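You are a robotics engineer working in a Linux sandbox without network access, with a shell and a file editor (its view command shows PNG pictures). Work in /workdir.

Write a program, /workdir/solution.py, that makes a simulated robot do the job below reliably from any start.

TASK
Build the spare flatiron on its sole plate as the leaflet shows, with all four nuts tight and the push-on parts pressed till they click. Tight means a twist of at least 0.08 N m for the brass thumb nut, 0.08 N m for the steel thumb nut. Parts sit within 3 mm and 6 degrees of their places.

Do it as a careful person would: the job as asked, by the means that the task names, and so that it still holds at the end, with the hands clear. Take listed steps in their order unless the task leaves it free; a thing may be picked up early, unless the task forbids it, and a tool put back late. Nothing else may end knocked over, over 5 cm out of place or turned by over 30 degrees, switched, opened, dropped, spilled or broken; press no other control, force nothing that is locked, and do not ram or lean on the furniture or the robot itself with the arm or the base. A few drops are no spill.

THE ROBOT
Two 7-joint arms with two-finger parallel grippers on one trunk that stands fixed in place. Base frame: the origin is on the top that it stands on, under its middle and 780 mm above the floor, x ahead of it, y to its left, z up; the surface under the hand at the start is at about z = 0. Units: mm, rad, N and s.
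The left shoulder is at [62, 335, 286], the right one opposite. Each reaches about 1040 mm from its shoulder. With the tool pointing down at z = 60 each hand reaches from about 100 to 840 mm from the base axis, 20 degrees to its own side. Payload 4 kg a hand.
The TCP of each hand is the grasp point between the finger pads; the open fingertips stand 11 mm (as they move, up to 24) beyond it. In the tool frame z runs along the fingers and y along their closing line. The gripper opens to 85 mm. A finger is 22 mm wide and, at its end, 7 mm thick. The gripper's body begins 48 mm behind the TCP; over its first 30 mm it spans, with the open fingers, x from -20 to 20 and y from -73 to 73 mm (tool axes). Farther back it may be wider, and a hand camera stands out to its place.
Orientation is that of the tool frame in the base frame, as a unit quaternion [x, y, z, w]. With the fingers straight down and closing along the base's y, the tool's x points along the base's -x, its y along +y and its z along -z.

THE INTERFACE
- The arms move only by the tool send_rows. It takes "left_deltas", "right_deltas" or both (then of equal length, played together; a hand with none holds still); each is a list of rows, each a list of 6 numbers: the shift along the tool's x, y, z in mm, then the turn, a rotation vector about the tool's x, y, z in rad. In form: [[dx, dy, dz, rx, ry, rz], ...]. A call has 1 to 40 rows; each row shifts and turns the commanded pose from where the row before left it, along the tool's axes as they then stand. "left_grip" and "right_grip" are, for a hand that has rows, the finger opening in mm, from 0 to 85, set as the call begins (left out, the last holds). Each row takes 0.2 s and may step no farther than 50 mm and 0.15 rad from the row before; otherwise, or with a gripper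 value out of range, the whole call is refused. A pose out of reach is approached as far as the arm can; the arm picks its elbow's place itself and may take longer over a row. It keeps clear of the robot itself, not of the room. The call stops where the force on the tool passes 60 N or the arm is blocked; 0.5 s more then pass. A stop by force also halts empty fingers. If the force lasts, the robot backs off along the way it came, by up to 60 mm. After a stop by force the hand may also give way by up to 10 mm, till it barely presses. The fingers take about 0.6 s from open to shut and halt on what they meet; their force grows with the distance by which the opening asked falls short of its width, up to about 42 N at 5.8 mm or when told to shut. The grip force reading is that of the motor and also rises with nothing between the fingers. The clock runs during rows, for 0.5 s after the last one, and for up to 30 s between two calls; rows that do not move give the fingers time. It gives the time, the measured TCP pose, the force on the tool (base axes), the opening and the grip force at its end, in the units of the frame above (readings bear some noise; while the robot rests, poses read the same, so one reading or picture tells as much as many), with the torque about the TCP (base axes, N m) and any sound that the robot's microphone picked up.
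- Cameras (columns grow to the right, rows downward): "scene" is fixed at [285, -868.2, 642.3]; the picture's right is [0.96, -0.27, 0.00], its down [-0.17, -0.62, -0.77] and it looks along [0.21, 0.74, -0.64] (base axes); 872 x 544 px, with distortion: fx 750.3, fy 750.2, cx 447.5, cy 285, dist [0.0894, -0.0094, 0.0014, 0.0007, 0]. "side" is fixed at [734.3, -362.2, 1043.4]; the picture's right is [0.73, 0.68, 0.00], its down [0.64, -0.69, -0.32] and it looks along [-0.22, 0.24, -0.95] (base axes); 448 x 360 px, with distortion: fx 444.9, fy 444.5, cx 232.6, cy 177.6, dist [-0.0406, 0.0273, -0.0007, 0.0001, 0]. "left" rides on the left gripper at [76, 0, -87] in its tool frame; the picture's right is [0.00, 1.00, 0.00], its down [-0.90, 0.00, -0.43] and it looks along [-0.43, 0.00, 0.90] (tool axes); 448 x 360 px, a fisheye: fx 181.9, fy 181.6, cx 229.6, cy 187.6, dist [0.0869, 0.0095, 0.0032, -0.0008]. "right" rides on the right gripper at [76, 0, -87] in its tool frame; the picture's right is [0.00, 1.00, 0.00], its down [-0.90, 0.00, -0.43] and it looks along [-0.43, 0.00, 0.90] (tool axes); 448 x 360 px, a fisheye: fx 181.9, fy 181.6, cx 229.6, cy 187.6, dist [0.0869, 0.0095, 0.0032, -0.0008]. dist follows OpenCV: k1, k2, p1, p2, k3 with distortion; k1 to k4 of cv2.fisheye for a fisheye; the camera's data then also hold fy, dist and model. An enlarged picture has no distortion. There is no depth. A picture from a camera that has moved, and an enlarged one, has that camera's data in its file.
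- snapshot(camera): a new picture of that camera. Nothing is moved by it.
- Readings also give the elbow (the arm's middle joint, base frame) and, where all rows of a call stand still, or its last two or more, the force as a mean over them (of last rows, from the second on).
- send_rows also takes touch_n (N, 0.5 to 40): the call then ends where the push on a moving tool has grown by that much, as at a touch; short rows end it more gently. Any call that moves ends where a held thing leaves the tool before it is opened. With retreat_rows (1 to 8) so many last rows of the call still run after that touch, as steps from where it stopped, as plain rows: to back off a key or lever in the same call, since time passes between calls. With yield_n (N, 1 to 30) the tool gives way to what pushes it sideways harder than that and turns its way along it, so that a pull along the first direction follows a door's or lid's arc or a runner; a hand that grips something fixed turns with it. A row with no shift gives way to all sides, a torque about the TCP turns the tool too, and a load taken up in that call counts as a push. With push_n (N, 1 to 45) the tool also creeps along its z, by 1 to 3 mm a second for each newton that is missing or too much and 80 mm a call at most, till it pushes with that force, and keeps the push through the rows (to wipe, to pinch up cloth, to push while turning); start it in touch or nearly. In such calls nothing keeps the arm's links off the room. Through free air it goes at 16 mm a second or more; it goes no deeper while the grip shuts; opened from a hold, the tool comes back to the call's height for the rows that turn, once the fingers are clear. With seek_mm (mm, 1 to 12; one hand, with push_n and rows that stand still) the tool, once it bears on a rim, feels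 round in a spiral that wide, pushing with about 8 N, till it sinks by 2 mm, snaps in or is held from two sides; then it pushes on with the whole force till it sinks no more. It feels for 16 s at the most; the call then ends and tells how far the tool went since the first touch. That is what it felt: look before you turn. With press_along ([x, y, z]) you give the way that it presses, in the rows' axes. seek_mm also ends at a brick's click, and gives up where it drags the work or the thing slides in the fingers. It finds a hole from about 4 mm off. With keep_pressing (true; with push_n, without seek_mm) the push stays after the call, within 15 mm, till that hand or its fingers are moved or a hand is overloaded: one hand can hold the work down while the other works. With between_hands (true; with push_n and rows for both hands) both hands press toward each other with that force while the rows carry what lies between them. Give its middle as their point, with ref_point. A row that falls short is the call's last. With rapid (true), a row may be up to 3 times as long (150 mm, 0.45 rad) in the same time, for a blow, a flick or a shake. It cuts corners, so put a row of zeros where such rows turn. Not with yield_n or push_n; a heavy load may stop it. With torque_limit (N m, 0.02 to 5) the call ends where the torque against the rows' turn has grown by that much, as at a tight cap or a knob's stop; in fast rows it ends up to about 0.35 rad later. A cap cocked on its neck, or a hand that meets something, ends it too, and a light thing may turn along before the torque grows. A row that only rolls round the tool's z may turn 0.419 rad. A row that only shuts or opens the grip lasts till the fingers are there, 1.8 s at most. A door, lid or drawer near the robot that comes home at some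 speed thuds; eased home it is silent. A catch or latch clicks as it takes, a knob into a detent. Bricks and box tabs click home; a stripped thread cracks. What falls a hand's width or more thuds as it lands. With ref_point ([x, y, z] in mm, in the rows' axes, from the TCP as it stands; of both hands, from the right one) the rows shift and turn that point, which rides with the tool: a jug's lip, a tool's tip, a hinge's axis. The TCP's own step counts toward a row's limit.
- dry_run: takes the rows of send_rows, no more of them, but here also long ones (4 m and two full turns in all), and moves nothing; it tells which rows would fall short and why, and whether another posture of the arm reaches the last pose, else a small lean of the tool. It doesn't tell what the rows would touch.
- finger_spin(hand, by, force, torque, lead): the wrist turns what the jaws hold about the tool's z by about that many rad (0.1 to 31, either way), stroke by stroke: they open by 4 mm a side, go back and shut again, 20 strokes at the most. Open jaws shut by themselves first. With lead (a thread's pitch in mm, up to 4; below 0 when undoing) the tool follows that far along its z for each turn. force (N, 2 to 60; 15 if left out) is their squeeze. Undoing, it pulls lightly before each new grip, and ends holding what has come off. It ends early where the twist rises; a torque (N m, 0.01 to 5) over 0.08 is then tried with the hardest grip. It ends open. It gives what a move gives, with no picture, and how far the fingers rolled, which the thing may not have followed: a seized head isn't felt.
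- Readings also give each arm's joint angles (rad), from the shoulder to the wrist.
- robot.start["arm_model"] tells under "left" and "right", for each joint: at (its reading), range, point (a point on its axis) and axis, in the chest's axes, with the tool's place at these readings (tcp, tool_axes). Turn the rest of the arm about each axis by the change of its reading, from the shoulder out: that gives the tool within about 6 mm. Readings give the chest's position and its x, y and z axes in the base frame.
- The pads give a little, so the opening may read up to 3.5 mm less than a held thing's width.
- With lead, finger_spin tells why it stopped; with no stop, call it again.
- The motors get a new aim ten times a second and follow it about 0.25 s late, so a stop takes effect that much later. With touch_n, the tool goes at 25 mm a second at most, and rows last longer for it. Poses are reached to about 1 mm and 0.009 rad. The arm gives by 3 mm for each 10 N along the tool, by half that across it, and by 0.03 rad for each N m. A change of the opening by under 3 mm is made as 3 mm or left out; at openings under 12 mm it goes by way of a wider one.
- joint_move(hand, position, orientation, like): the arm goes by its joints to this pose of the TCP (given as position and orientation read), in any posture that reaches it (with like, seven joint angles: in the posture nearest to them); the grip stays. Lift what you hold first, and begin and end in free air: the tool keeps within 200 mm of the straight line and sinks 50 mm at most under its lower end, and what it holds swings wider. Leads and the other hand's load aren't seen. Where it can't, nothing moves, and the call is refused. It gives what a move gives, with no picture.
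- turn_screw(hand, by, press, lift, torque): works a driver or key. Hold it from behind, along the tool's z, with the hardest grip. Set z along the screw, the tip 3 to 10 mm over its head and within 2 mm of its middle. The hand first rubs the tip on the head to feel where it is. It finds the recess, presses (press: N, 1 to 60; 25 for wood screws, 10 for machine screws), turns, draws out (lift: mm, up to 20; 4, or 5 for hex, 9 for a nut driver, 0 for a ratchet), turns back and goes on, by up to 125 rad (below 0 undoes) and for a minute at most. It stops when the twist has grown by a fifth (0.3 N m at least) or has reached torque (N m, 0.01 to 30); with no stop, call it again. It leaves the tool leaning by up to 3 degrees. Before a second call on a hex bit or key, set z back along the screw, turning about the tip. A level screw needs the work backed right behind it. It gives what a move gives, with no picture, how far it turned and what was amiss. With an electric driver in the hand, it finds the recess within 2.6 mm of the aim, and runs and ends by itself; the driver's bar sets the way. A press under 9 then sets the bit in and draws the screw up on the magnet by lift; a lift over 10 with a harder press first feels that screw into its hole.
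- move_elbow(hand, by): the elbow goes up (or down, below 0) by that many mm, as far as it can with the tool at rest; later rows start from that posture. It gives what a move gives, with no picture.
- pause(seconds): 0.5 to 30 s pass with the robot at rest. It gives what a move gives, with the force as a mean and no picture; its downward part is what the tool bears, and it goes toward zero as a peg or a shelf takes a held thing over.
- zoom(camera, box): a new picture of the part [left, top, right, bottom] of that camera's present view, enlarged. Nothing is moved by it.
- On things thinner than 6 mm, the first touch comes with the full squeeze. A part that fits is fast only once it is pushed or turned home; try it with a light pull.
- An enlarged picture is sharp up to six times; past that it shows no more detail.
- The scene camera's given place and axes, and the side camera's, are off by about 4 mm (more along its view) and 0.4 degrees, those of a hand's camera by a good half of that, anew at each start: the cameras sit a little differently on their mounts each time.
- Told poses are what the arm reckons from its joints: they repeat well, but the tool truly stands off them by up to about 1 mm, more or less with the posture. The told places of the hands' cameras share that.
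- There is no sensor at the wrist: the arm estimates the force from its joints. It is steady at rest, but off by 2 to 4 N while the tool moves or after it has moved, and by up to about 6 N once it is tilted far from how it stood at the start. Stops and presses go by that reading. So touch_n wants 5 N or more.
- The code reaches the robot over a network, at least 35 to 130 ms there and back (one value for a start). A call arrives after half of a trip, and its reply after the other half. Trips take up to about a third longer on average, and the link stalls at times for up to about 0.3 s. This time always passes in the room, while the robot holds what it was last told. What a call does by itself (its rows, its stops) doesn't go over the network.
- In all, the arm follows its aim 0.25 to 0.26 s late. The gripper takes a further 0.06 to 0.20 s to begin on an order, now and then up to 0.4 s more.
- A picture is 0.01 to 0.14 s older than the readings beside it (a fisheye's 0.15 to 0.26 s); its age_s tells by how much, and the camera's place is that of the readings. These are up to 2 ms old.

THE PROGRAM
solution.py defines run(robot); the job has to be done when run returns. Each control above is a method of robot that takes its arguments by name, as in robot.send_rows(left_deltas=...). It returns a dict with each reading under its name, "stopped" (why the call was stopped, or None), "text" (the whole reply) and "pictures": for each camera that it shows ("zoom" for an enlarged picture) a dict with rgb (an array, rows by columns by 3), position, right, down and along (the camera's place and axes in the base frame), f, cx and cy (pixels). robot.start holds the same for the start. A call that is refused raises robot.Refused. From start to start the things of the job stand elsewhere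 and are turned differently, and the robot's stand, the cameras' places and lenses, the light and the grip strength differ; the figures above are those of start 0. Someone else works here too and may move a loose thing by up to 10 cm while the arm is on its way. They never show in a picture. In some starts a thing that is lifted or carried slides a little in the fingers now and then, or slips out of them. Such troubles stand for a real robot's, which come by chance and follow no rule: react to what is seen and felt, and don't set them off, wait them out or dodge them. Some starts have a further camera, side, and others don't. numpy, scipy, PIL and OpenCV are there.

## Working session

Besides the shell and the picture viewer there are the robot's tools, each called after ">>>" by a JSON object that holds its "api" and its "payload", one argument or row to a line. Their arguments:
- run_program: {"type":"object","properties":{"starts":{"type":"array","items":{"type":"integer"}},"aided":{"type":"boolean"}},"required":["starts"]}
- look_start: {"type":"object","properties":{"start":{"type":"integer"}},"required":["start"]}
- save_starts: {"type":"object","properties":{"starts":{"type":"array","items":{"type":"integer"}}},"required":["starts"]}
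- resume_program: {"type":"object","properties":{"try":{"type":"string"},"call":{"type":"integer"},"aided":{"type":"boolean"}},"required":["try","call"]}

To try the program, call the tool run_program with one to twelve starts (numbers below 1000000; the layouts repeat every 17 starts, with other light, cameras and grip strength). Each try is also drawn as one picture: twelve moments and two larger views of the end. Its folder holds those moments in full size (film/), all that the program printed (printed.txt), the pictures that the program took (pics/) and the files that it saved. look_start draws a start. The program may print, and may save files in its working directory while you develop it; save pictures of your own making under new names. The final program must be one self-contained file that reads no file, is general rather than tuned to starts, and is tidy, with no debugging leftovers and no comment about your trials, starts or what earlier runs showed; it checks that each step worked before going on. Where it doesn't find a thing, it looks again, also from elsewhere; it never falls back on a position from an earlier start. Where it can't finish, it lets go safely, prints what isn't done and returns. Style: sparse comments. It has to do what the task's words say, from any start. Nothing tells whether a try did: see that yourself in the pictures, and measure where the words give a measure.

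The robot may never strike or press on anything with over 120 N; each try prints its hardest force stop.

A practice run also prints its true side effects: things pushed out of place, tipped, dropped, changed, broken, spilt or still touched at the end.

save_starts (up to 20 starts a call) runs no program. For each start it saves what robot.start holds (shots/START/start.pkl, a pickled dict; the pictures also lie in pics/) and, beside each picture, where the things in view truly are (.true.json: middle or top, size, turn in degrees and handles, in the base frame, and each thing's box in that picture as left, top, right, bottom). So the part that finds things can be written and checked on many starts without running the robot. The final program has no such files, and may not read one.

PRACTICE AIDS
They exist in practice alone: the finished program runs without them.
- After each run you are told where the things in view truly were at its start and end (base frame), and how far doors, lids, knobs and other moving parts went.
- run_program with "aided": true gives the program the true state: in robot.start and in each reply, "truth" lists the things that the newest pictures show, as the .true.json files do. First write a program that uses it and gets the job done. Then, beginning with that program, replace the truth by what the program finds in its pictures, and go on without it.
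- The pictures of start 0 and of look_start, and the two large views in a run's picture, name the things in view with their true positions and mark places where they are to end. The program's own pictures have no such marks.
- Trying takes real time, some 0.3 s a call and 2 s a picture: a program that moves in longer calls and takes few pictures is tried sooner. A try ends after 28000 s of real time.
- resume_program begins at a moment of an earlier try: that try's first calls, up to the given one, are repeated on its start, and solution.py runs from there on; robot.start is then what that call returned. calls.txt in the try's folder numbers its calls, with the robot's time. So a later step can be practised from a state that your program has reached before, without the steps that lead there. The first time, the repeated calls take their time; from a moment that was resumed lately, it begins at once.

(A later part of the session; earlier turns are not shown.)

>>> {"api": "run_program", "payload": {
  "starts": [1,2,3,4,5,6,7,8,11,12,13,15],
  "aided": true
}}

```text
start 1: the program crashed; ended at 1552 s after 760 calls; force stops 0; side effects: none; picture: runs/030_start1/film.png
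truly, at the start (base frame, mm): beige heating element middle [244.0, -152.0, 18.0], turned 45.0 degrees; black pressure plate middle [304.0, -212.0, 20.0], turned 45.0 degrees; white ceramic spacer middle [420.0, -222.0, 13.0], turned 174.0 degrees; blue thermostat middle [480.0, -124.0, 18.0], turned 35.0 degrees; brown terminal block middle [487.0, -285.0, 19.0], turned -176.0 degrees; shiny iron cover middle [618.0, 200.0, 29.0], turned 45.0 degrees; red iron deck middle [677.0, 125.0, 21.0], turned 45.0 degrees; brass thumb nut middle [545.0, -260.0, 5.0], turned 30.0 degrees; brass thumb nut middle [603.0, -186.0, 5.0], turned 26.0 degrees; yellow spindle middle [345.0, -121.0, 15.0], turned 179.0 degrees; green thermal fuse middle [196.0, -235.0, 16.0], turned -163.0 degrees; steel thumb nut middle [356.0, -308.0, 15.0], turned 129.0 degrees; steel thumb nut middle [400.0, -118.0, 15.0], turned 7.0 degrees; black temperature knob middle [390.0, -347.0, 15.0], turned 145.0 degrees; red iron handle middle [827.0, 90.0, 22.0], turned 88.0 degrees; small pilot bulb middle [651.0, -51.0, 15.0], turned 149.0 degrees
truly, at the end (base frame, mm): beige heating element middle [493.0, -42.0, 24.0], turned 43.0 degrees; black pressure plate middle [492.0, -43.0, 29.0], turned 43.0 degrees; white ceramic spacer middle [420.0, -222.0, 13.0], turned 174.0 degrees; blue thermostat middle [481.0, -124.0, 18.0], turned 34.0 degrees; brown terminal block middle [487.0, -285.0, 19.0], turned -176.0 degrees; shiny iron cover middle [618.0, 200.0, 29.0], turned 45.0 degrees; red iron deck middle [677.0, 125.0, 21.0], turned 45.0 degrees; brass thumb nut middle [457.0, -48.0, 37.0], turned 141.0 degrees; brass thumb nut middle [483.0, -76.0, 39.0], turned -160.0 degrees; yellow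 spindle middle [345.0, -119.0, 15.0], turned 89.0 degrees; green thermal fuse middle [196.0, -235.0, 16.0], turned -163.0 degrees; steel thumb nut middle [356.0, -308.0, 15.0], turned 129.0 degrees; steel thumb nut middle [400.0, -118.0, 15.0], turned 7.0 degrees; black temperature knob middle [390.0, -347.0, 15.0], turned 145.0 degrees; red iron handle middle [827.0, 90.0, 22.0], turned 88.0 degrees; small pilot bulb middle [650.0, -53.0, 15.0], turned -116.0 degrees
FAILED right brass nut
Traceback (most recent call last):
  File "solution.py", line 2605, in run
    B.build(name)
    ~~~~~~~^^^^^^
  File "solution.py", line 2421, in build
    (self.tighten if step.kind.fit == 'screw' else self.fasten)(step, body)
    ~~~~~~~~~~~~~~~~~~~~~~~~~~~~~~~~~~~~~~~~~~~~~~~~~~~~~~~~~~~^^^^^^^^^^^^
  File "solution.py", line 2365, in tighten
    turned = arm.roll(start, min(stroke, max(due, 1)), 0.3, width - 3)
  File "solution.py", line 850, in roll
    reply = self.rig.call('send_rows', **{f'{self.side}_deltas': rows, f'{self.side}_grip': float(grip)})
  File "solution.py", line 731, in call
    trace(name, args, reply)  #dev
    ~~~~~^^^^^^^^^^^^^^^^^^^
  File "solution.py", line 2457, in trace
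    DEV['limit'] = 1e9; raise Late()
                        ^^^^^^^^^^^^
<run_path>.Late

During handling of the above exception, another exception occurred:

Traceback (most recent call last):
  File "solution.py", line 2610, in run
    show('failed ' + name, B.stereo(carry(B.sole.pose, (0, 0, 50)), 140, 200), [])
                           ~~~~~~~~^^^^^^^^^^^^^^^^^^^^^^^^^^^^^^^^^^^^^^^^^^
  File "solution.py", line 1767, in stereo
    self.travel(arm, T, grip=85, still=3)
    ~~~~~~~~~~~^^^^^^^^^^^^^^^^^^^^^^^^^^
  File "solution.py", line 2583, in travel2
    travel(arm, goal, **o)
    ~~~~~~^^^^^^^^^^^^^^^^
  File "solution.py", line 1634, in travel
    self.go(arm, raised[k], step=20)
    ~~~~~~~^^^^^^^^^^^^^^^^^^^^^^^^^
  File "solution.py", line 1693, in go
    raise Trouble(reply['stopped'] or 'the hand fell short')
<run_path>.Trouble: stopped in row 3 (right hand): the held thing left the tool; the commanded pose is now the measured one

start 2: the program ran to its end; ended at 1102 s after 744 calls; force stops 0; side effects: none; picture: runs/030_start2/film.png
truly, at the start (base frame, mm): beige heating element middle [209.0, -116.0, 18.0], turned 45.0 degrees; black pressure plate middle [269.0, -176.0, 20.0], turned 45.0 degrees; white ceramic spacer middle [407.0, -202.0, 13.0], turned -34.0 degrees; blue thermostat middle [444.0, -114.0, 18.0], turned -177.0 degrees; brown terminal block middle [170.0, -220.0, 19.0], turned -168.0 degrees; shiny iron cover middle [582.0, 236.0, 29.0], turned 45.0 degrees; red iron deck middle [641.0, 161.0, 21.0], turned 45.0 degrees; brass thumb nut middle [344.0, -332.0, 14.0], turned 139.0 degrees; brass thumb nut middle [513.0, -213.0, 7.0], turned 57.0 degrees; yellow spindle middle [333.0, -179.0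, 15.0], turned -131.0 degrees; green thermal fuse middle [478.0, -48.0, 16.0], turned 106.0 degrees; steel thumb nut middle [285.0, -268.0, 15.0], turned 113.0 degrees; steel thumb nut middle [454.0, -271.0, 8.0], turned 51.0 degrees; black temperature knob middle [479.0, -161.0, 15.0], turned -60.0 degrees; red iron handle middle [740.0, 100.0, 22.0], turned -151.0 degrees; small pilot bulb middle [582.0, 65.0, 15.0], turned -145.0 degrees
truly, at the end (base frame, mm): beige heating element middle [442.0, 10.0, 18.0], turned 44.0 degrees; black pressure plate middle [443.0, 11.0, 62.0], turned 45.0 degrees; white ceramic spacer middle [407.0, -202.0, 13.0], turned -34.0 degrees; blue thermostat middle [444.0, -114.0, 18.0], turned -177.0 degrees; brown terminal block middle [170.0, -220.0, 19.0], turned -168.0 degrees; shiny iron cover middle [582.0, 236.0, 29.0], turned 45.0 degrees; red iron deck middle [641.0, 161.0, 21.0], turned 45.0 degrees; brass thumb nut middle [344.0, -332.0, 14.0], turned 139.0 degrees; brass thumb nut middle [513.0, -213.0, 7.0], turned 57.0 degrees; yellow spindle middle [333.0, -179.0, 15.0], turned -131.0 degrees; green thermal fuse middle [478.0, -48.0, 16.0], turned 106.0 degrees; steel thumb nut middle [285.0, -268.0, 15.0], turned 113.0 degrees; steel thumb nut middle [454.0, -271.0, 8.0], turned 51.0 degrees; black temperature knob middle [479.0, -161.0, 15.0], turned -60.0 degrees; red iron handle middle [740.0, 100.0, 22.0], turned -151.0 degrees; small pilot bulb middle [582.0, 65.0, 15.0], turned -145.0 degrees
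FAILED plate

start 3: the program ran to its end; ended at 1852 s after 968 calls; force stops 0; side effects: none; picture: runs/030_start3/film.png
truly, at the start (base frame, mm): beige heating element middle [244.0, -152.0, 18.0], turned 45.0 degrees; black pressure plate middle [304.0, -212.0, 20.0], turned 45.0 degrees; white ceramic spacer middle [356.0, -445.0, 4.0], turned -162.0 degrees; blue thermostat middle [374.0, -264.0, 18.0], turned 59.0 degrees; brown terminal block middle [457.0, -262.0, 19.0], turned -37.0 degrees; shiny iron cover middle [618.0, 200.0, 29.0], turned 45.0 degrees; red iron deck middle [677.0, 125.0, 21.0], turned 45.0 degrees; brass thumb nut middle [326.0, -373.0, 14.0], turned -119.0 degrees; brass thumb nut middle [462.0, -138.0, 14.0], turned 73.0 degrees; yellow spindle middle [389.0, -373.0, 15.0], turned -146.0 degrees; green thermal fuse middle [342.0, -313.0, 16.0], turned 63.0 degrees; steel thumb nut middle [301.0, -298.0, 15.0], turned 33.0 degrees; steel thumb nut middle [200.0, -260.0, 15.0], turned -142.0 degrees; black temperature knob middle [535.0, -124.0, 15.0], turned -178.0 degrees; red iron handle middle [752.0, 51.0, 22.0], turned 90.0 degrees; small pilot bulb middle [672.0, -58.0, 15.0], turned -178.0 degrees
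truly, at the end (base frame, mm): beige heating element middle [478.0, -26.0, 18.0], turned 44.0 degrees; black pressure plate middle [478.0, -25.0, 23.0], turned 44.0 degrees; white ceramic spacer middle [477.0, -24.0, 31.0], turned 161.0 degrees; blue thermostat middle [484.0, -18.0, 44.0], turned 44.0 degrees; brown terminal block middle [457.0, -262.0, 19.0], turned -37.0 degrees; shiny iron cover middle [618.0, 200.0, 29.0], turned 45.0 degrees; red iron deck middle [677.0, 125.0, 21.0], turned 45.0 degrees; brass thumb nut middle [620.0, -4.0, 14.0], turned 113.0 degrees; brass thumb nut middle [443.0, -32.0, 32.0], turned -93.0 degrees; yellow spindle middle [390.0, -374.0, 15.0], turned -56.0 degrees; green thermal fuse middle [342.0, -313.0, 16.0], turned 63.0 degrees; steel thumb nut middle [301.0, -298.0, 15.0], turned 33.0 degrees; steel thumb nut middle [200.0, -259.0, 15.0], turned -142.0 degrees; black temperature knob middle [535.0, -124.0, 15.0], turned -178.0 degrees; red iron handle middle [752.0, 51.0, 22.0], turned 90.0 degrees; small pilot bulb middle [672.0, -60.0, 15.0], turned -84.0 degrees
FAILED right brass nut

start 4: the program ran to its end; ended at 1937 s after 1117 calls; force stops 0; side effects: none; picture: runs/030_start4/film.png
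truly, at the start (base frame, mm): beige heating element middle [244.0, -152.0, 18.0], turned 45.0 degrees; black pressure plate middle [304.0, -212.0, 20.0], turned 45.0 degrees; white ceramic spacer middle [320.0, -383.0, 13.0], turned -15.0 degrees; blue thermostat middle [393.0, -324.0, 18.0], turned -110.0 degrees; brown terminal block middle [381.0, -240.0, 19.0], turned -120.0 degrees; shiny iron cover middle [618.0, 200.0, 29.0], turned 45.0 degrees; red iron deck middle [677.0, 125.0, 21.0], turned 45.0 degrees; brass thumb nut middle [406.0, -132.0, 14.0], turned -97.0 degrees; brass thumb nut middle [588.0, -167.0, 14.0], turned -122.0 degrees; yellow spindle middle [349.0, -78.0, 15.0], turned 127.0 degrees; green thermal fuse middle [322.0, -291.0, 16.0], turned -43.0 degrees; steel thumb nut middle [545.0, -179.0, 15.0], turned -107.0 degrees; steel thumb nut middle [344.0, -116.0, 15.0], turned -39.0 degrees; black temperature knob middle [490.0, -294.0, 13.0], turned 8.0 degrees; red iron handle middle [790.0, 40.0, 22.0], turned 8.0 degrees; small pilot bulb middle [553.0, -76.0, 15.0], turned -152.0 degrees
truly, at the end (base frame, mm): beige heating element middle [479.0, -25.0, 18.0], turned 44.0 degrees; black pressure plate middle [479.0, -25.0, 23.0], turned 44.0 degrees; white ceramic spacer middle [478.0, -26.0, 31.0], turned -92.0 degrees; blue thermostat middle [484.0, -19.0, 44.0], turned 44.0 degrees; brown terminal block middle [381.0, -240.0, 19.0], turned -120.0 degrees; shiny iron cover middle [618.0, 200.0, 29.0], turned 45.0 degrees; red iron deck middle [677.0, 125.0, 21.0], turned 45.0 degrees; brass thumb nut middle [470.0, -60.0, 32.0], turned -174.0 degrees; brass thumb nut middle [443.0, -33.0, 32.0], turned -51.0 degrees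; yellow spindle middle [348.0, -79.0, 15.0], turned -144.0 degrees; green thermal fuse middle [322.0, -291.0, 16.0], turned -43.0 degrees; steel thumb nut middle [545.0, -179.0, 15.0], turned -107.0 degrees; steel thumb nut middle [344.0, -116.0, 15.0], turned -39.0 degrees; black temperature knob middle [491.0, -295.0, 13.0], turned 8.0 degrees; red iron handle middle [791.0, 40.0, 22.0], turned 8.0 degrees; small pilot bulb middle [554.0, -78.0, 15.0], turned -61.0 degrees

start 5: the program ran to its end; ended at 1939 s after 1208 calls; force stops 0; side effects: none; picture: runs/030_start5/film.png
truly, at the start (base frame, mm): beige heating element middle [244.0, -152.0, 18.0], turned 45.0 degrees; black pressure plate middle [304.0, -212.0, 20.0], turned 45.0 degrees; white ceramic spacer middle [339.0, -380.0, 13.0], turned -122.0 degrees; blue thermostat middle [491.0, -277.0, 18.0], turned -16.0 degrees; brown terminal block middle [207.0, -303.0, 14.0], turned 93.0 degrees; shiny iron cover middle [618.0, 200.0, 29.0], turned 45.0 degrees; red iron deck middle [677.0, 125.0, 21.0], turned 45.0 degrees; brass thumb nut middle [265.0, -309.0, 14.0], turned -26.0 degrees; brass thumb nut middle [391.0, -217.0, 14.0], turned 32.0 degrees; yellow spindle middle [600.0, -194.0, 9.0], turned -2.0 degrees; green thermal fuse middle [375.0, -327.0, 16.0], turned -78.0 degrees; steel thumb nut middle [353.0, -84.0, 15.0], turned 75.0 degrees; steel thumb nut middle [434.0, -286.0, 15.0], turned 38.0 degrees; black temperature knob middle [515.0, -117.0, 15.0], turned -65.0 degrees; red iron handle middle [730.0, -15.0, 22.0], turned 63.0 degrees; small pilot bulb middle [597.0, 33.0, 15.0], turned 155.0 degrees
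truly, at the end (base frame, mm): beige heating element middle [478.0, -25.0, 18.0], turned 44.0 degrees; black pressure plate middle [478.0, -24.0, 24.0], turned 44.0 degrees; white ceramic spacer middle [478.0, -25.0, 31.0], turned -126.0 degrees; blue thermostat middle [483.0, -20.0, 44.0], turned 44.0 degrees; brown terminal block middle [422.0, -80.0, 26.0], turned 44.0 degrees; shiny iron cover middle [479.0, -22.0, 36.0], turned 44.0 degrees; red iron deck middle [472.0, -31.0, 60.0], turned 44.0 degrees; brass thumb nut middle [265.0, -309.0, 14.0], turned -26.0 degrees; brass thumb nut middle [391.0, -217.0, 14.0], turned 32.0 degrees; yellow spindle middle [477.0, -25.0, 61.0], turned -80.0 degrees; green thermal fuse middle [421.0, -80.0, 36.0], turned 161.0 degrees; steel thumb nut middle [353.0, -84.0, 15.0], turned 75.0 degrees; steel thumb nut middle [518.0, 14.0, 71.0], turned -98.0 degrees; black temperature knob middle [515.0, -117.0, 15.0], turned -65.0 degrees; red iron handle middle [730.0, -15.0, 22.0], turned 63.0 degrees; small pilot bulb middle [596.0, 31.0, 15.0], turned -125.0 degrees

start 6: the program ran to its end; ended at 1755 s after 1110 calls; force stops 0; side effects: none; picture: runs/030_start6/film.png
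truly, at the start (base frame, mm): beige heating element middle [244.0, -152.0, 18.0], turned 45.0 degrees; black pressure plate middle [304.0, -212.0, 20.0], turned 45.0 degrees; white ceramic spacer middle [508.0, -210.0, 13.0], turned 30.0 degrees; blue thermostat middle [194.0, -279.0, 15.0], turned 46.0 degrees; brown terminal block middle [489.0, -141.0, 19.0], turned 1.0 degrees; shiny iron cover middle [618.0, 200.0, 29.0], turned 45.0 degrees; red iron deck middle [677.0, 125.0, 21.0], turned 45.0 degrees; brass thumb nut middle [368.0, -86.0, 14.0], turned -148.0 degrees; brass thumb nut middle [310.0, -362.0, 14.0], turned 86.0 degrees; yellow spindle middle [249.0, -342.0, 6.0], turned -18.0 degrees; green thermal fuse middle [501.0, -299.0, 6.0], turned 47.0 degrees; steel thumb nut middle [518.0, -103.0, 15.0], turned -94.0 degrees; steel thumb nut middle [422.0, -152.0, 15.0], turned 151.0 degrees; black temperature knob middle [551.0, -173.0, 15.0], turned -129.0 degrees; red iron handle middle [701.0, -40.0, 22.0], turned 65.0 degrees; small pilot bulb middle [545.0, -53.0, 15.0], turned -24.0 degrees
truly, at the end (base frame, mm): beige heating element middle [479.0, -26.0, 18.0], turned 44.0 degrees; black pressure plate middle [478.0, -25.0, 24.0], turned 44.0 degrees; white ceramic spacer middle [478.0, -25.0, 31.0], turned -151.0 degrees; blue thermostat middle [484.0, -19.0, 44.0], turned 44.0 degrees; brown terminal block middle [421.0, -80.0, 26.0], turned -136.0 degrees; shiny iron cover middle [480.0, -24.0, 36.0], turned 45.0 degrees; red iron deck middle [472.0, -31.0, 60.0], turned 44.0 degrees; brass thumb nut middle [368.0, -86.0, 14.0], turned -148.0 degrees; brass thumb nut middle [310.0, -362.0, 14.0], turned 86.0 degrees; yellow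 spindle middle [478.0, -25.0, 61.0], turned -135.0 degrees; green thermal fuse middle [421.0, -80.0, 36.0], turned -126.0 degrees; steel thumb nut middle [510.0, 113.0, 15.0], turned -4.0 degrees; steel thumb nut middle [518.0, 14.0, 71.0], turned -60.0 degrees; black temperature knob middle [551.0, -173.0, 15.0], turned -129.0 degrees; red iron handle middle [701.0, -40.0, 22.0], turned 65.0 degrees; small pilot bulb middle [544.0, -55.0, 15.0], turned -113.0 degrees

start 7: the program ran to its end; ended at 1880 s after 1228 calls; force stops 0; side effects: none; picture: runs/030_start7/film.png
truly, at the start (base frame, mm): beige heating element middle [244.0, -152.0, 18.0], turned 45.0 degrees; black pressure plate middle [304.0, -212.0, 20.0], turned 45.0 degrees; white ceramic spacer middle [549.0, -207.0, 13.0], turned -90.0 degrees; blue thermostat middle [427.0, -321.0, 18.0], turned 51.0 degrees; brown terminal block middle [325.0, -423.0, 8.0], turned 53.0 degrees; shiny iron cover middle [618.0, 200.0, 29.0], turned 45.0 degrees; red iron deck middle [677.0, 125.0, 21.0], turned 45.0 degrees; brass thumb nut middle [500.0, -204.0, 14.0], turned -82.0 degrees; brass thumb nut middle [337.0, -351.0, 14.0], turned 114.0 degrees; yellow spindle middle [400.0, -366.0, 15.0], turned -95.0 degrees; green thermal fuse middle [610.0, -183.0, 6.0], turned 45.0 degrees; steel thumb nut middle [432.0, -162.0, 15.0], turned -84.0 degrees; steel thumb nut middle [531.0, -258.0, 8.0], turned -134.0 degrees; black temperature knob middle [527.0, -89.0, 15.0], turned -162.0 degrees; red iron handle middle [743.0, 5.0, 22.0], turned 71.0 degrees; small pilot bulb middle [578.0, 67.0, 15.0], turned 144.0 degrees
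truly, at the end (base frame, mm): beige heating element middle [478.0, -25.0, 18.0], turned 45.0 degrees; black pressure plate middle [477.0, -24.0, 24.0], turned 45.0 degrees; white ceramic spacer middle [478.0, -24.0, 31.0], turned 137.0 degrees; blue thermostat middle [483.0, -19.0, 44.0], turned 45.0 degrees; brown terminal block middle [422.0, -80.0, 26.0], turned 45.0 degrees; shiny iron cover middle [480.0, -21.0, 36.0], turned 44.0 degrees; red iron deck middle [472.0, -30.0, 60.0], turned 45.0 degrees; brass thumb nut middle [500.0, -204.0, 14.0], turned -82.0 degrees; brass thumb nut middle [337.0, -351.0, 14.0], turned 114.0 degrees; yellow spindle middle [478.0, -25.0, 61.0], turned 164.0 degrees; green thermal fuse middle [422.0, -80.0, 36.0], turned 13.0 degrees; steel thumb nut middle [432.0, -162.0, 15.0], turned -84.0 degrees; steel thumb nut middle [518.0, 15.0, 71.0], turned 176.0 degrees; black temperature knob middle [539.0, -102.0, 15.0], turned -162.0 degrees; red iron handle middle [743.0, 5.0, 22.0], turned 71.0 degrees; small pilot bulb middle [576.0, 65.0, 15.0], turned -148.0 degrees

start 8: the program ran to its end; ended at 1907 s after 1239 calls; force stops 0; side effects: none; picture: runs/030_start8/film.png
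truly, at the start (base frame, mm): beige heating element middle [209.0, -116.0, 18.0], turned 45.0 degrees; black pressure plate middle [269.0, -176.0, 20.0], turned 45.0 degrees; white ceramic spacer middle [153.0, -206.0, 13.0], turned -116.0 degrees; blue thermostat middle [298.0, -366.0, 18.0], turned 171.0 degrees; brown terminal block middle [504.0, -200.0, 19.0], turned -38.0 degrees; shiny iron cover middle [582.0, 236.0, 29.0], turned 45.0 degrees; red iron deck middle [641.0, 161.0, 21.0], turned 45.0 degrees; brass thumb nut middle [197.0, -293.0, 5.0], turned 7.0 degrees; brass thumb nut middle [378.0, -169.0, 14.0], turned -38.0 degrees; yellow spindle middle [251.0, -307.0, 15.0], turned -161.0 degrees; green thermal fuse middle [187.0, -232.0, 16.0], turned 103.0 degrees; steel thumb nut middle [445.0, -238.0, 15.0], turned 62.0 degrees; steel thumb nut middle [371.0, -335.0, 15.0], turned 80.0 degrees; black temperature knob middle [574.0, -126.0, 15.0], turned -135.0 degrees; red iron handle middle [753.0, 112.0, 22.0], turned -95.0 degrees; small pilot bulb middle [685.0, -15.0, 15.0], turned -172.0 degrees
truly, at the end (base frame, mm): beige heating element middle [443.0, 11.0, 18.0], turned 45.0 degrees; black pressure plate middle [442.0, 11.0, 24.0], turned 45.0 degrees; white ceramic spacer middle [442.0, 11.0, 31.0], turned -130.0 degrees; blue thermostat middle [449.0, 17.0, 44.0], turned 46.0 degrees; brown terminal block middle [388.0, -45.0, 26.0], turned -135.0 degrees; shiny iron cover middle [487.0, 87.0, 48.0], turned 55.0 degrees; red iron deck middle [648.0, 157.0, 21.0], turned 57.0 degrees; brass thumb nut middle [197.0, -293.0, 5.0], turned 7.0 degrees; brass thumb nut middle [378.0, -169.0, 14.0], turned -38.0 degrees; yellow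 spindle middle [444.0, 12.0, 61.0], turned 170.0 degrees; green thermal fuse middle [388.0, -45.0, 36.0], turned 92.0 degrees; steel thumb nut middle [445.0, -238.0, 15.0], turned 62.0 degrees; steel thumb nut middle [371.0, -335.0, 15.0], turned 80.0 degrees; black temperature knob middle [574.0, -126.0, 15.0], turned -135.0 degrees; red iron handle middle [753.0, 112.0, 22.0], turned -95.0 degrees; small pilot bulb middle [686.0, -15.0, 15.0], turned -178.0 degrees
FAILED cover

start 11: the program ran to its end; ended at 2207 s after 1410 calls; force stops 0; side effects: none; picture: runs/030_start11/film.png
truly, at the start (base frame, mm): beige heating element middle [244.0, -152.0, 18.0], turned 45.0 degrees; black pressure plate middle [304.0, -212.0, 20.0], turned 45.0 degrees; white ceramic spacer middle [361.0, -109.0, 13.0], turned -14.0 degrees; blue thermostat middle [303.0, -356.0, 18.0], turned -101.0 degrees; brown terminal block middle [196.0, -262.0, 19.0], turned -121.0 degrees; shiny iron cover middle [618.0, 200.0, 29.0], turned 45.0 degrees; red iron deck middle [677.0, 125.0, 21.0], turned 45.0 degrees; brass thumb nut middle [374.0, -141.0, 14.0], turned 51.0 degrees; brass thumb nut middle [502.0, -116.0, 14.0], turned -85.0 degrees; yellow spindle middle [412.0, -266.0, 15.0], turned 2.0 degrees; green thermal fuse middle [472.0, -130.0, 16.0], turned -54.0 degrees; steel thumb nut middle [325.0, -314.0, 15.0], turned 72.0 degrees; steel thumb nut middle [515.0, -161.0, 15.0], turned -35.0 degrees; black temperature knob middle [330.0, -414.0, 12.0], turned 86.0 degrees; red iron handle middle [767.0, 20.0, 22.0], turned 47.0 degrees; small pilot bulb middle [702.0, -66.0, 15.0], turned 161.0 degrees
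truly, at the end (base frame, mm): beige heating element middle [479.0, -25.0, 18.0], turned 44.0 degrees; black pressure plate middle [479.0, -24.0, 24.0], turned 44.0 degrees; white ceramic spacer middle [479.0, -24.0, 31.0], turned 15.0 degrees; blue thermostat middle [484.0, -18.0, 44.0], turned 45.0 degrees; brown terminal block middle [196.0, -262.0, 19.0], turned -121.0 degrees; shiny iron cover middle [481.0, -22.0, 36.0], turned 44.0 degrees; red iron deck middle [472.0, -30.0, 60.0], turned 45.0 degrees; brass thumb nut middle [374.0, -141.0, 14.0], turned 51.0 degrees; brass thumb nut middle [502.0, -116.0, 14.0], turned -85.0 degrees; yellow spindle middle [478.0, -24.0, 61.0], turned -49.0 degrees; green thermal fuse middle [472.0, -130.0, 16.0], turned -54.0 degrees; steel thumb nut middle [518.0, 15.0, 71.0], turned -62.0 degrees; steel thumb nut middle [438.0, -63.0, 71.0], turned 39.0 degrees; black temperature knob middle [479.0, -24.0, 75.0], turned 83.0 degrees; red iron handle middle [478.0, -25.0, 103.0], turned 44.0 degrees; small pilot bulb middle [517.0, 13.0, 142.0], turned 39.0 degrees

start 12: the program ran to its end; ended at 2043 s after 1278 calls; force stops 0; side effects: none; picture: runs/030_start12/film.png
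truly, at the start (base frame, mm): beige heating element middle [209.0, -116.0, 18.0], turned 45.0 degrees; black pressure plate middle [269.0, -176.0, 20.0], turned 45.0 degrees; white ceramic spacer middle [482.0, -222.0, 13.0], turned 17.0 degrees; blue thermostat middle [434.0, -208.0, 18.0], turned -136.0 degrees; brown terminal block middle [179.0, -243.0, 19.0], turned -171.0 degrees; shiny iron cover middle [582.0, 236.0, 29.0], turned 45.0 degrees; red iron deck middle [641.0, 160.0, 21.0], turned 45.0 degrees; brass thumb nut middle [390.0, -149.0, 14.0], turned -19.0 degrees; brass thumb nut middle [547.0, -149.0, 14.0], turned 131.0 degrees; yellow spindle middle [438.0, -158.0, 15.0], turned -28.0 degrees; green thermal fuse middle [336.0, -192.0, 16.0], turned -138.0 degrees; steel thumb nut middle [336.0, -80.0, 15.0], turned -23.0 degrees; steel thumb nut middle [332.0, -239.0, 15.0], turned -171.0 degrees; black temperature knob middle [459.0, -104.0, 15.0], turned -98.0 degrees; red iron handle middle [749.0, 122.0, 22.0], turned 18.0 degrees; small pilot bulb middle [562.0, -16.0, 15.0], turned 77.0 degrees
truly, at the end (base frame, mm): beige heating element middle [443.0, 10.0, 18.0], turned 44.0 degrees; black pressure plate middle [443.0, 10.0, 24.0], turned 44.0 degrees; white ceramic spacer middle [443.0, 11.0, 31.0], turned 45.0 degrees; blue thermostat middle [449.0, 17.0, 44.0], turned 44.0 degrees; brown terminal block middle [179.0, -243.0, 19.0], turned -171.0 degrees; shiny iron cover middle [446.0, 12.0, 36.0], turned 44.0 degrees; red iron deck middle [437.0, 4.0, 60.0], turned 45.0 degrees; brass thumb nut middle [390.0, -149.0, 14.0], turned -19.0 degrees; brass thumb nut middle [547.0, -149.0, 14.0], turned 131.0 degrees; yellow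 spindle middle [443.0, 11.0, 61.0], turned -49.0 degrees; green thermal fuse middle [336.0, -192.0, 16.0], turned -138.0 degrees; steel thumb nut middle [483.0, 50.0, 71.0], turned -81.0 degrees; steel thumb nut middle [402.0, -29.0, 71.0], turned -9.0 degrees; black temperature knob middle [443.0, 11.0, 75.0], turned 76.0 degrees; red iron handle middle [442.0, 10.0, 103.0], turned 45.0 degrees; small pilot bulb middle [480.0, 48.0, 142.0], turned -42.0 degrees

start 13: the program ran to its end; ended at 2464 s after 1573 calls; force stops 0; side effects: none; picture: runs/030_start13/film.png
truly, at the start (base frame, mm): beige heating element middle [244.0, -152.0, 18.0], turned 45.0 degrees; black pressure plate middle [304.0, -212.0, 20.0], turned 45.0 degrees; white ceramic spacer middle [529.0, -113.0, 13.0], turned -93.0 degrees; blue thermostat middle [476.0, -157.0, 18.0], turned -55.0 degrees; brown terminal block middle [417.0, -345.0, 19.0], turned -178.0 degrees; shiny iron cover middle [618.0, 200.0, 29.0], turned 45.0 degrees; red iron deck middle [677.0, 125.0, 21.0], turned 45.0 degrees; brass thumb nut middle [324.0, -416.0, 5.0], turned -133.0 degrees; brass thumb nut middle [554.0, -214.0, 14.0], turned 7.0 degrees; yellow spindle middle [355.0, -97.0, 15.0], turned 177.0 degrees; green thermal fuse middle [324.0, -328.0, 16.0], turned 156.0 degrees; steel thumb nut middle [434.0, -177.0, 15.0], turned -60.0 degrees; steel thumb nut middle [385.0, -417.0, 8.0], turned -133.0 degrees; black temperature knob middle [397.0, -132.0, 15.0], turned -59.0 degrees; red iron handle middle [718.0, 47.0, 22.0], turned 54.0 degrees; small pilot bulb middle [815.0, 39.0, 15.0], turned 62.0 degrees
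truly, at the end (base frame, mm): beige heating element middle [478.0, -25.0, 18.0], turned 44.0 degrees; black pressure plate middle [478.0, -25.0, 24.0], turned 44.0 degrees; white ceramic spacer middle [478.0, -25.0, 31.0], turned -63.0 degrees; blue thermostat middle [483.0, -19.0, 44.0], turned 44.0 degrees; brown terminal block middle [417.0, -345.0, 19.0], turned -178.0 degrees; shiny iron cover middle [480.0, -24.0, 36.0], turned 44.0 degrees; red iron deck middle [472.0, -32.0, 60.0], turned 44.0 degrees; brass thumb nut middle [324.0, -416.0, 5.0], turned -133.0 degrees; brass thumb nut middle [554.0, -214.0, 14.0], turned 7.0 degrees; yellow spindle middle [477.0, -25.0, 61.0], turned -73.0 degrees; green thermal fuse middle [324.0, -328.0, 16.0], turned 156.0 degrees; steel thumb nut middle [518.0, 14.0, 71.0], turned 7.0 degrees; steel thumb nut middle [437.0, -64.0, 71.0], turned -75.0 degrees; black temperature knob middle [477.0, -25.0, 75.0], turned -61.0 degrees; red iron handle middle [478.0, -26.0, 103.0], turned 44.0 degrees; small pilot bulb middle [516.0, 12.0, 142.0], turned -23.0 degrees

start 15: the program ran to its end; ended at 3096 s after 1882 calls; force stops 0; side effects: none; picture: runs/030_start15/film.png
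truly, at the start (base frame, mm): beige heating element middle [244.0, -152.0, 18.0], turned 45.0 degrees; black pressure plate middle [304.0, -212.0, 20.0], turned 45.0 degrees; white ceramic spacer middle [392.0, -308.0, 13.0], turned 112.0 degrees; blue thermostat middle [285.0, -370.0, 14.0], turned 124.0 degrees; brown terminal block middle [354.0, -279.0, 19.0], turned 114.0 degrees; shiny iron cover middle [618.0, 200.0, 29.0], turned 45.0 degrees; red iron deck middle [677.0, 125.0, 21.0], turned 45.0 degrees; brass thumb nut middle [528.0, -236.0, 14.0], turned -91.0 degrees; brass thumb nut middle [378.0, -136.0, 14.0], turned -92.0 degrees; yellow spindle middle [217.0, -280.0, 15.0], turned -11.0 degrees; green thermal fuse middle [475.0, -330.0, 7.0], turned 77.0 degrees; steel thumb nut middle [600.0, -198.0, 8.0], turned -144.0 degrees; steel thumb nut middle [392.0, -378.0, 15.0], turned 32.0 degrees; black temperature knob middle [547.0, -112.0, 15.0], turned 63.0 degrees; red iron handle middle [742.0, 71.0, 47.0], turned 45.0 degrees; small pilot bulb middle [590.0, -33.0, 15.0], turned 26.0 degrees
truly, at the end (base frame, mm): beige heating element middle [479.0, -25.0, 18.0], turned 44.0 degrees; black pressure plate middle [478.0, -24.0, 24.0], turned 44.0 degrees; white ceramic spacer middle [478.0, -25.0, 31.0], turned 111.0 degrees; blue thermostat middle [483.0, -19.0, 44.0], turned 45.0 degrees; brown terminal block middle [354.0, -279.0, 19.0], turned 114.0 degrees; shiny iron cover middle [480.0, -23.0, 36.0], turned 44.0 degrees; red iron deck middle [472.0, -31.0, 60.0], turned 45.0 degrees; brass thumb nut middle [527.0, -236.0, 14.0], turned -91.0 degrees; brass thumb nut middle [378.0, -136.0, 14.0], turned -92.0 degrees; yellow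 spindle middle [478.0, -25.0, 61.0], turned -87.0 degrees; green thermal fuse middle [475.0, -330.0, 7.0], turned 77.0 degrees; steel thumb nut middle [438.0, -64.0, 71.0], turned -124.0 degrees; steel thumb nut middle [518.0, 15.0, 71.0], turned -73.0 degrees; black temperature knob middle [478.0, -25.0, 75.0], turned -129.0 degrees; red iron handle middle [478.0, -25.0, 103.0], turned 45.0 degrees; small pilot bulb middle [516.0, 13.0, 142.0], turned 112.0 degrees
```

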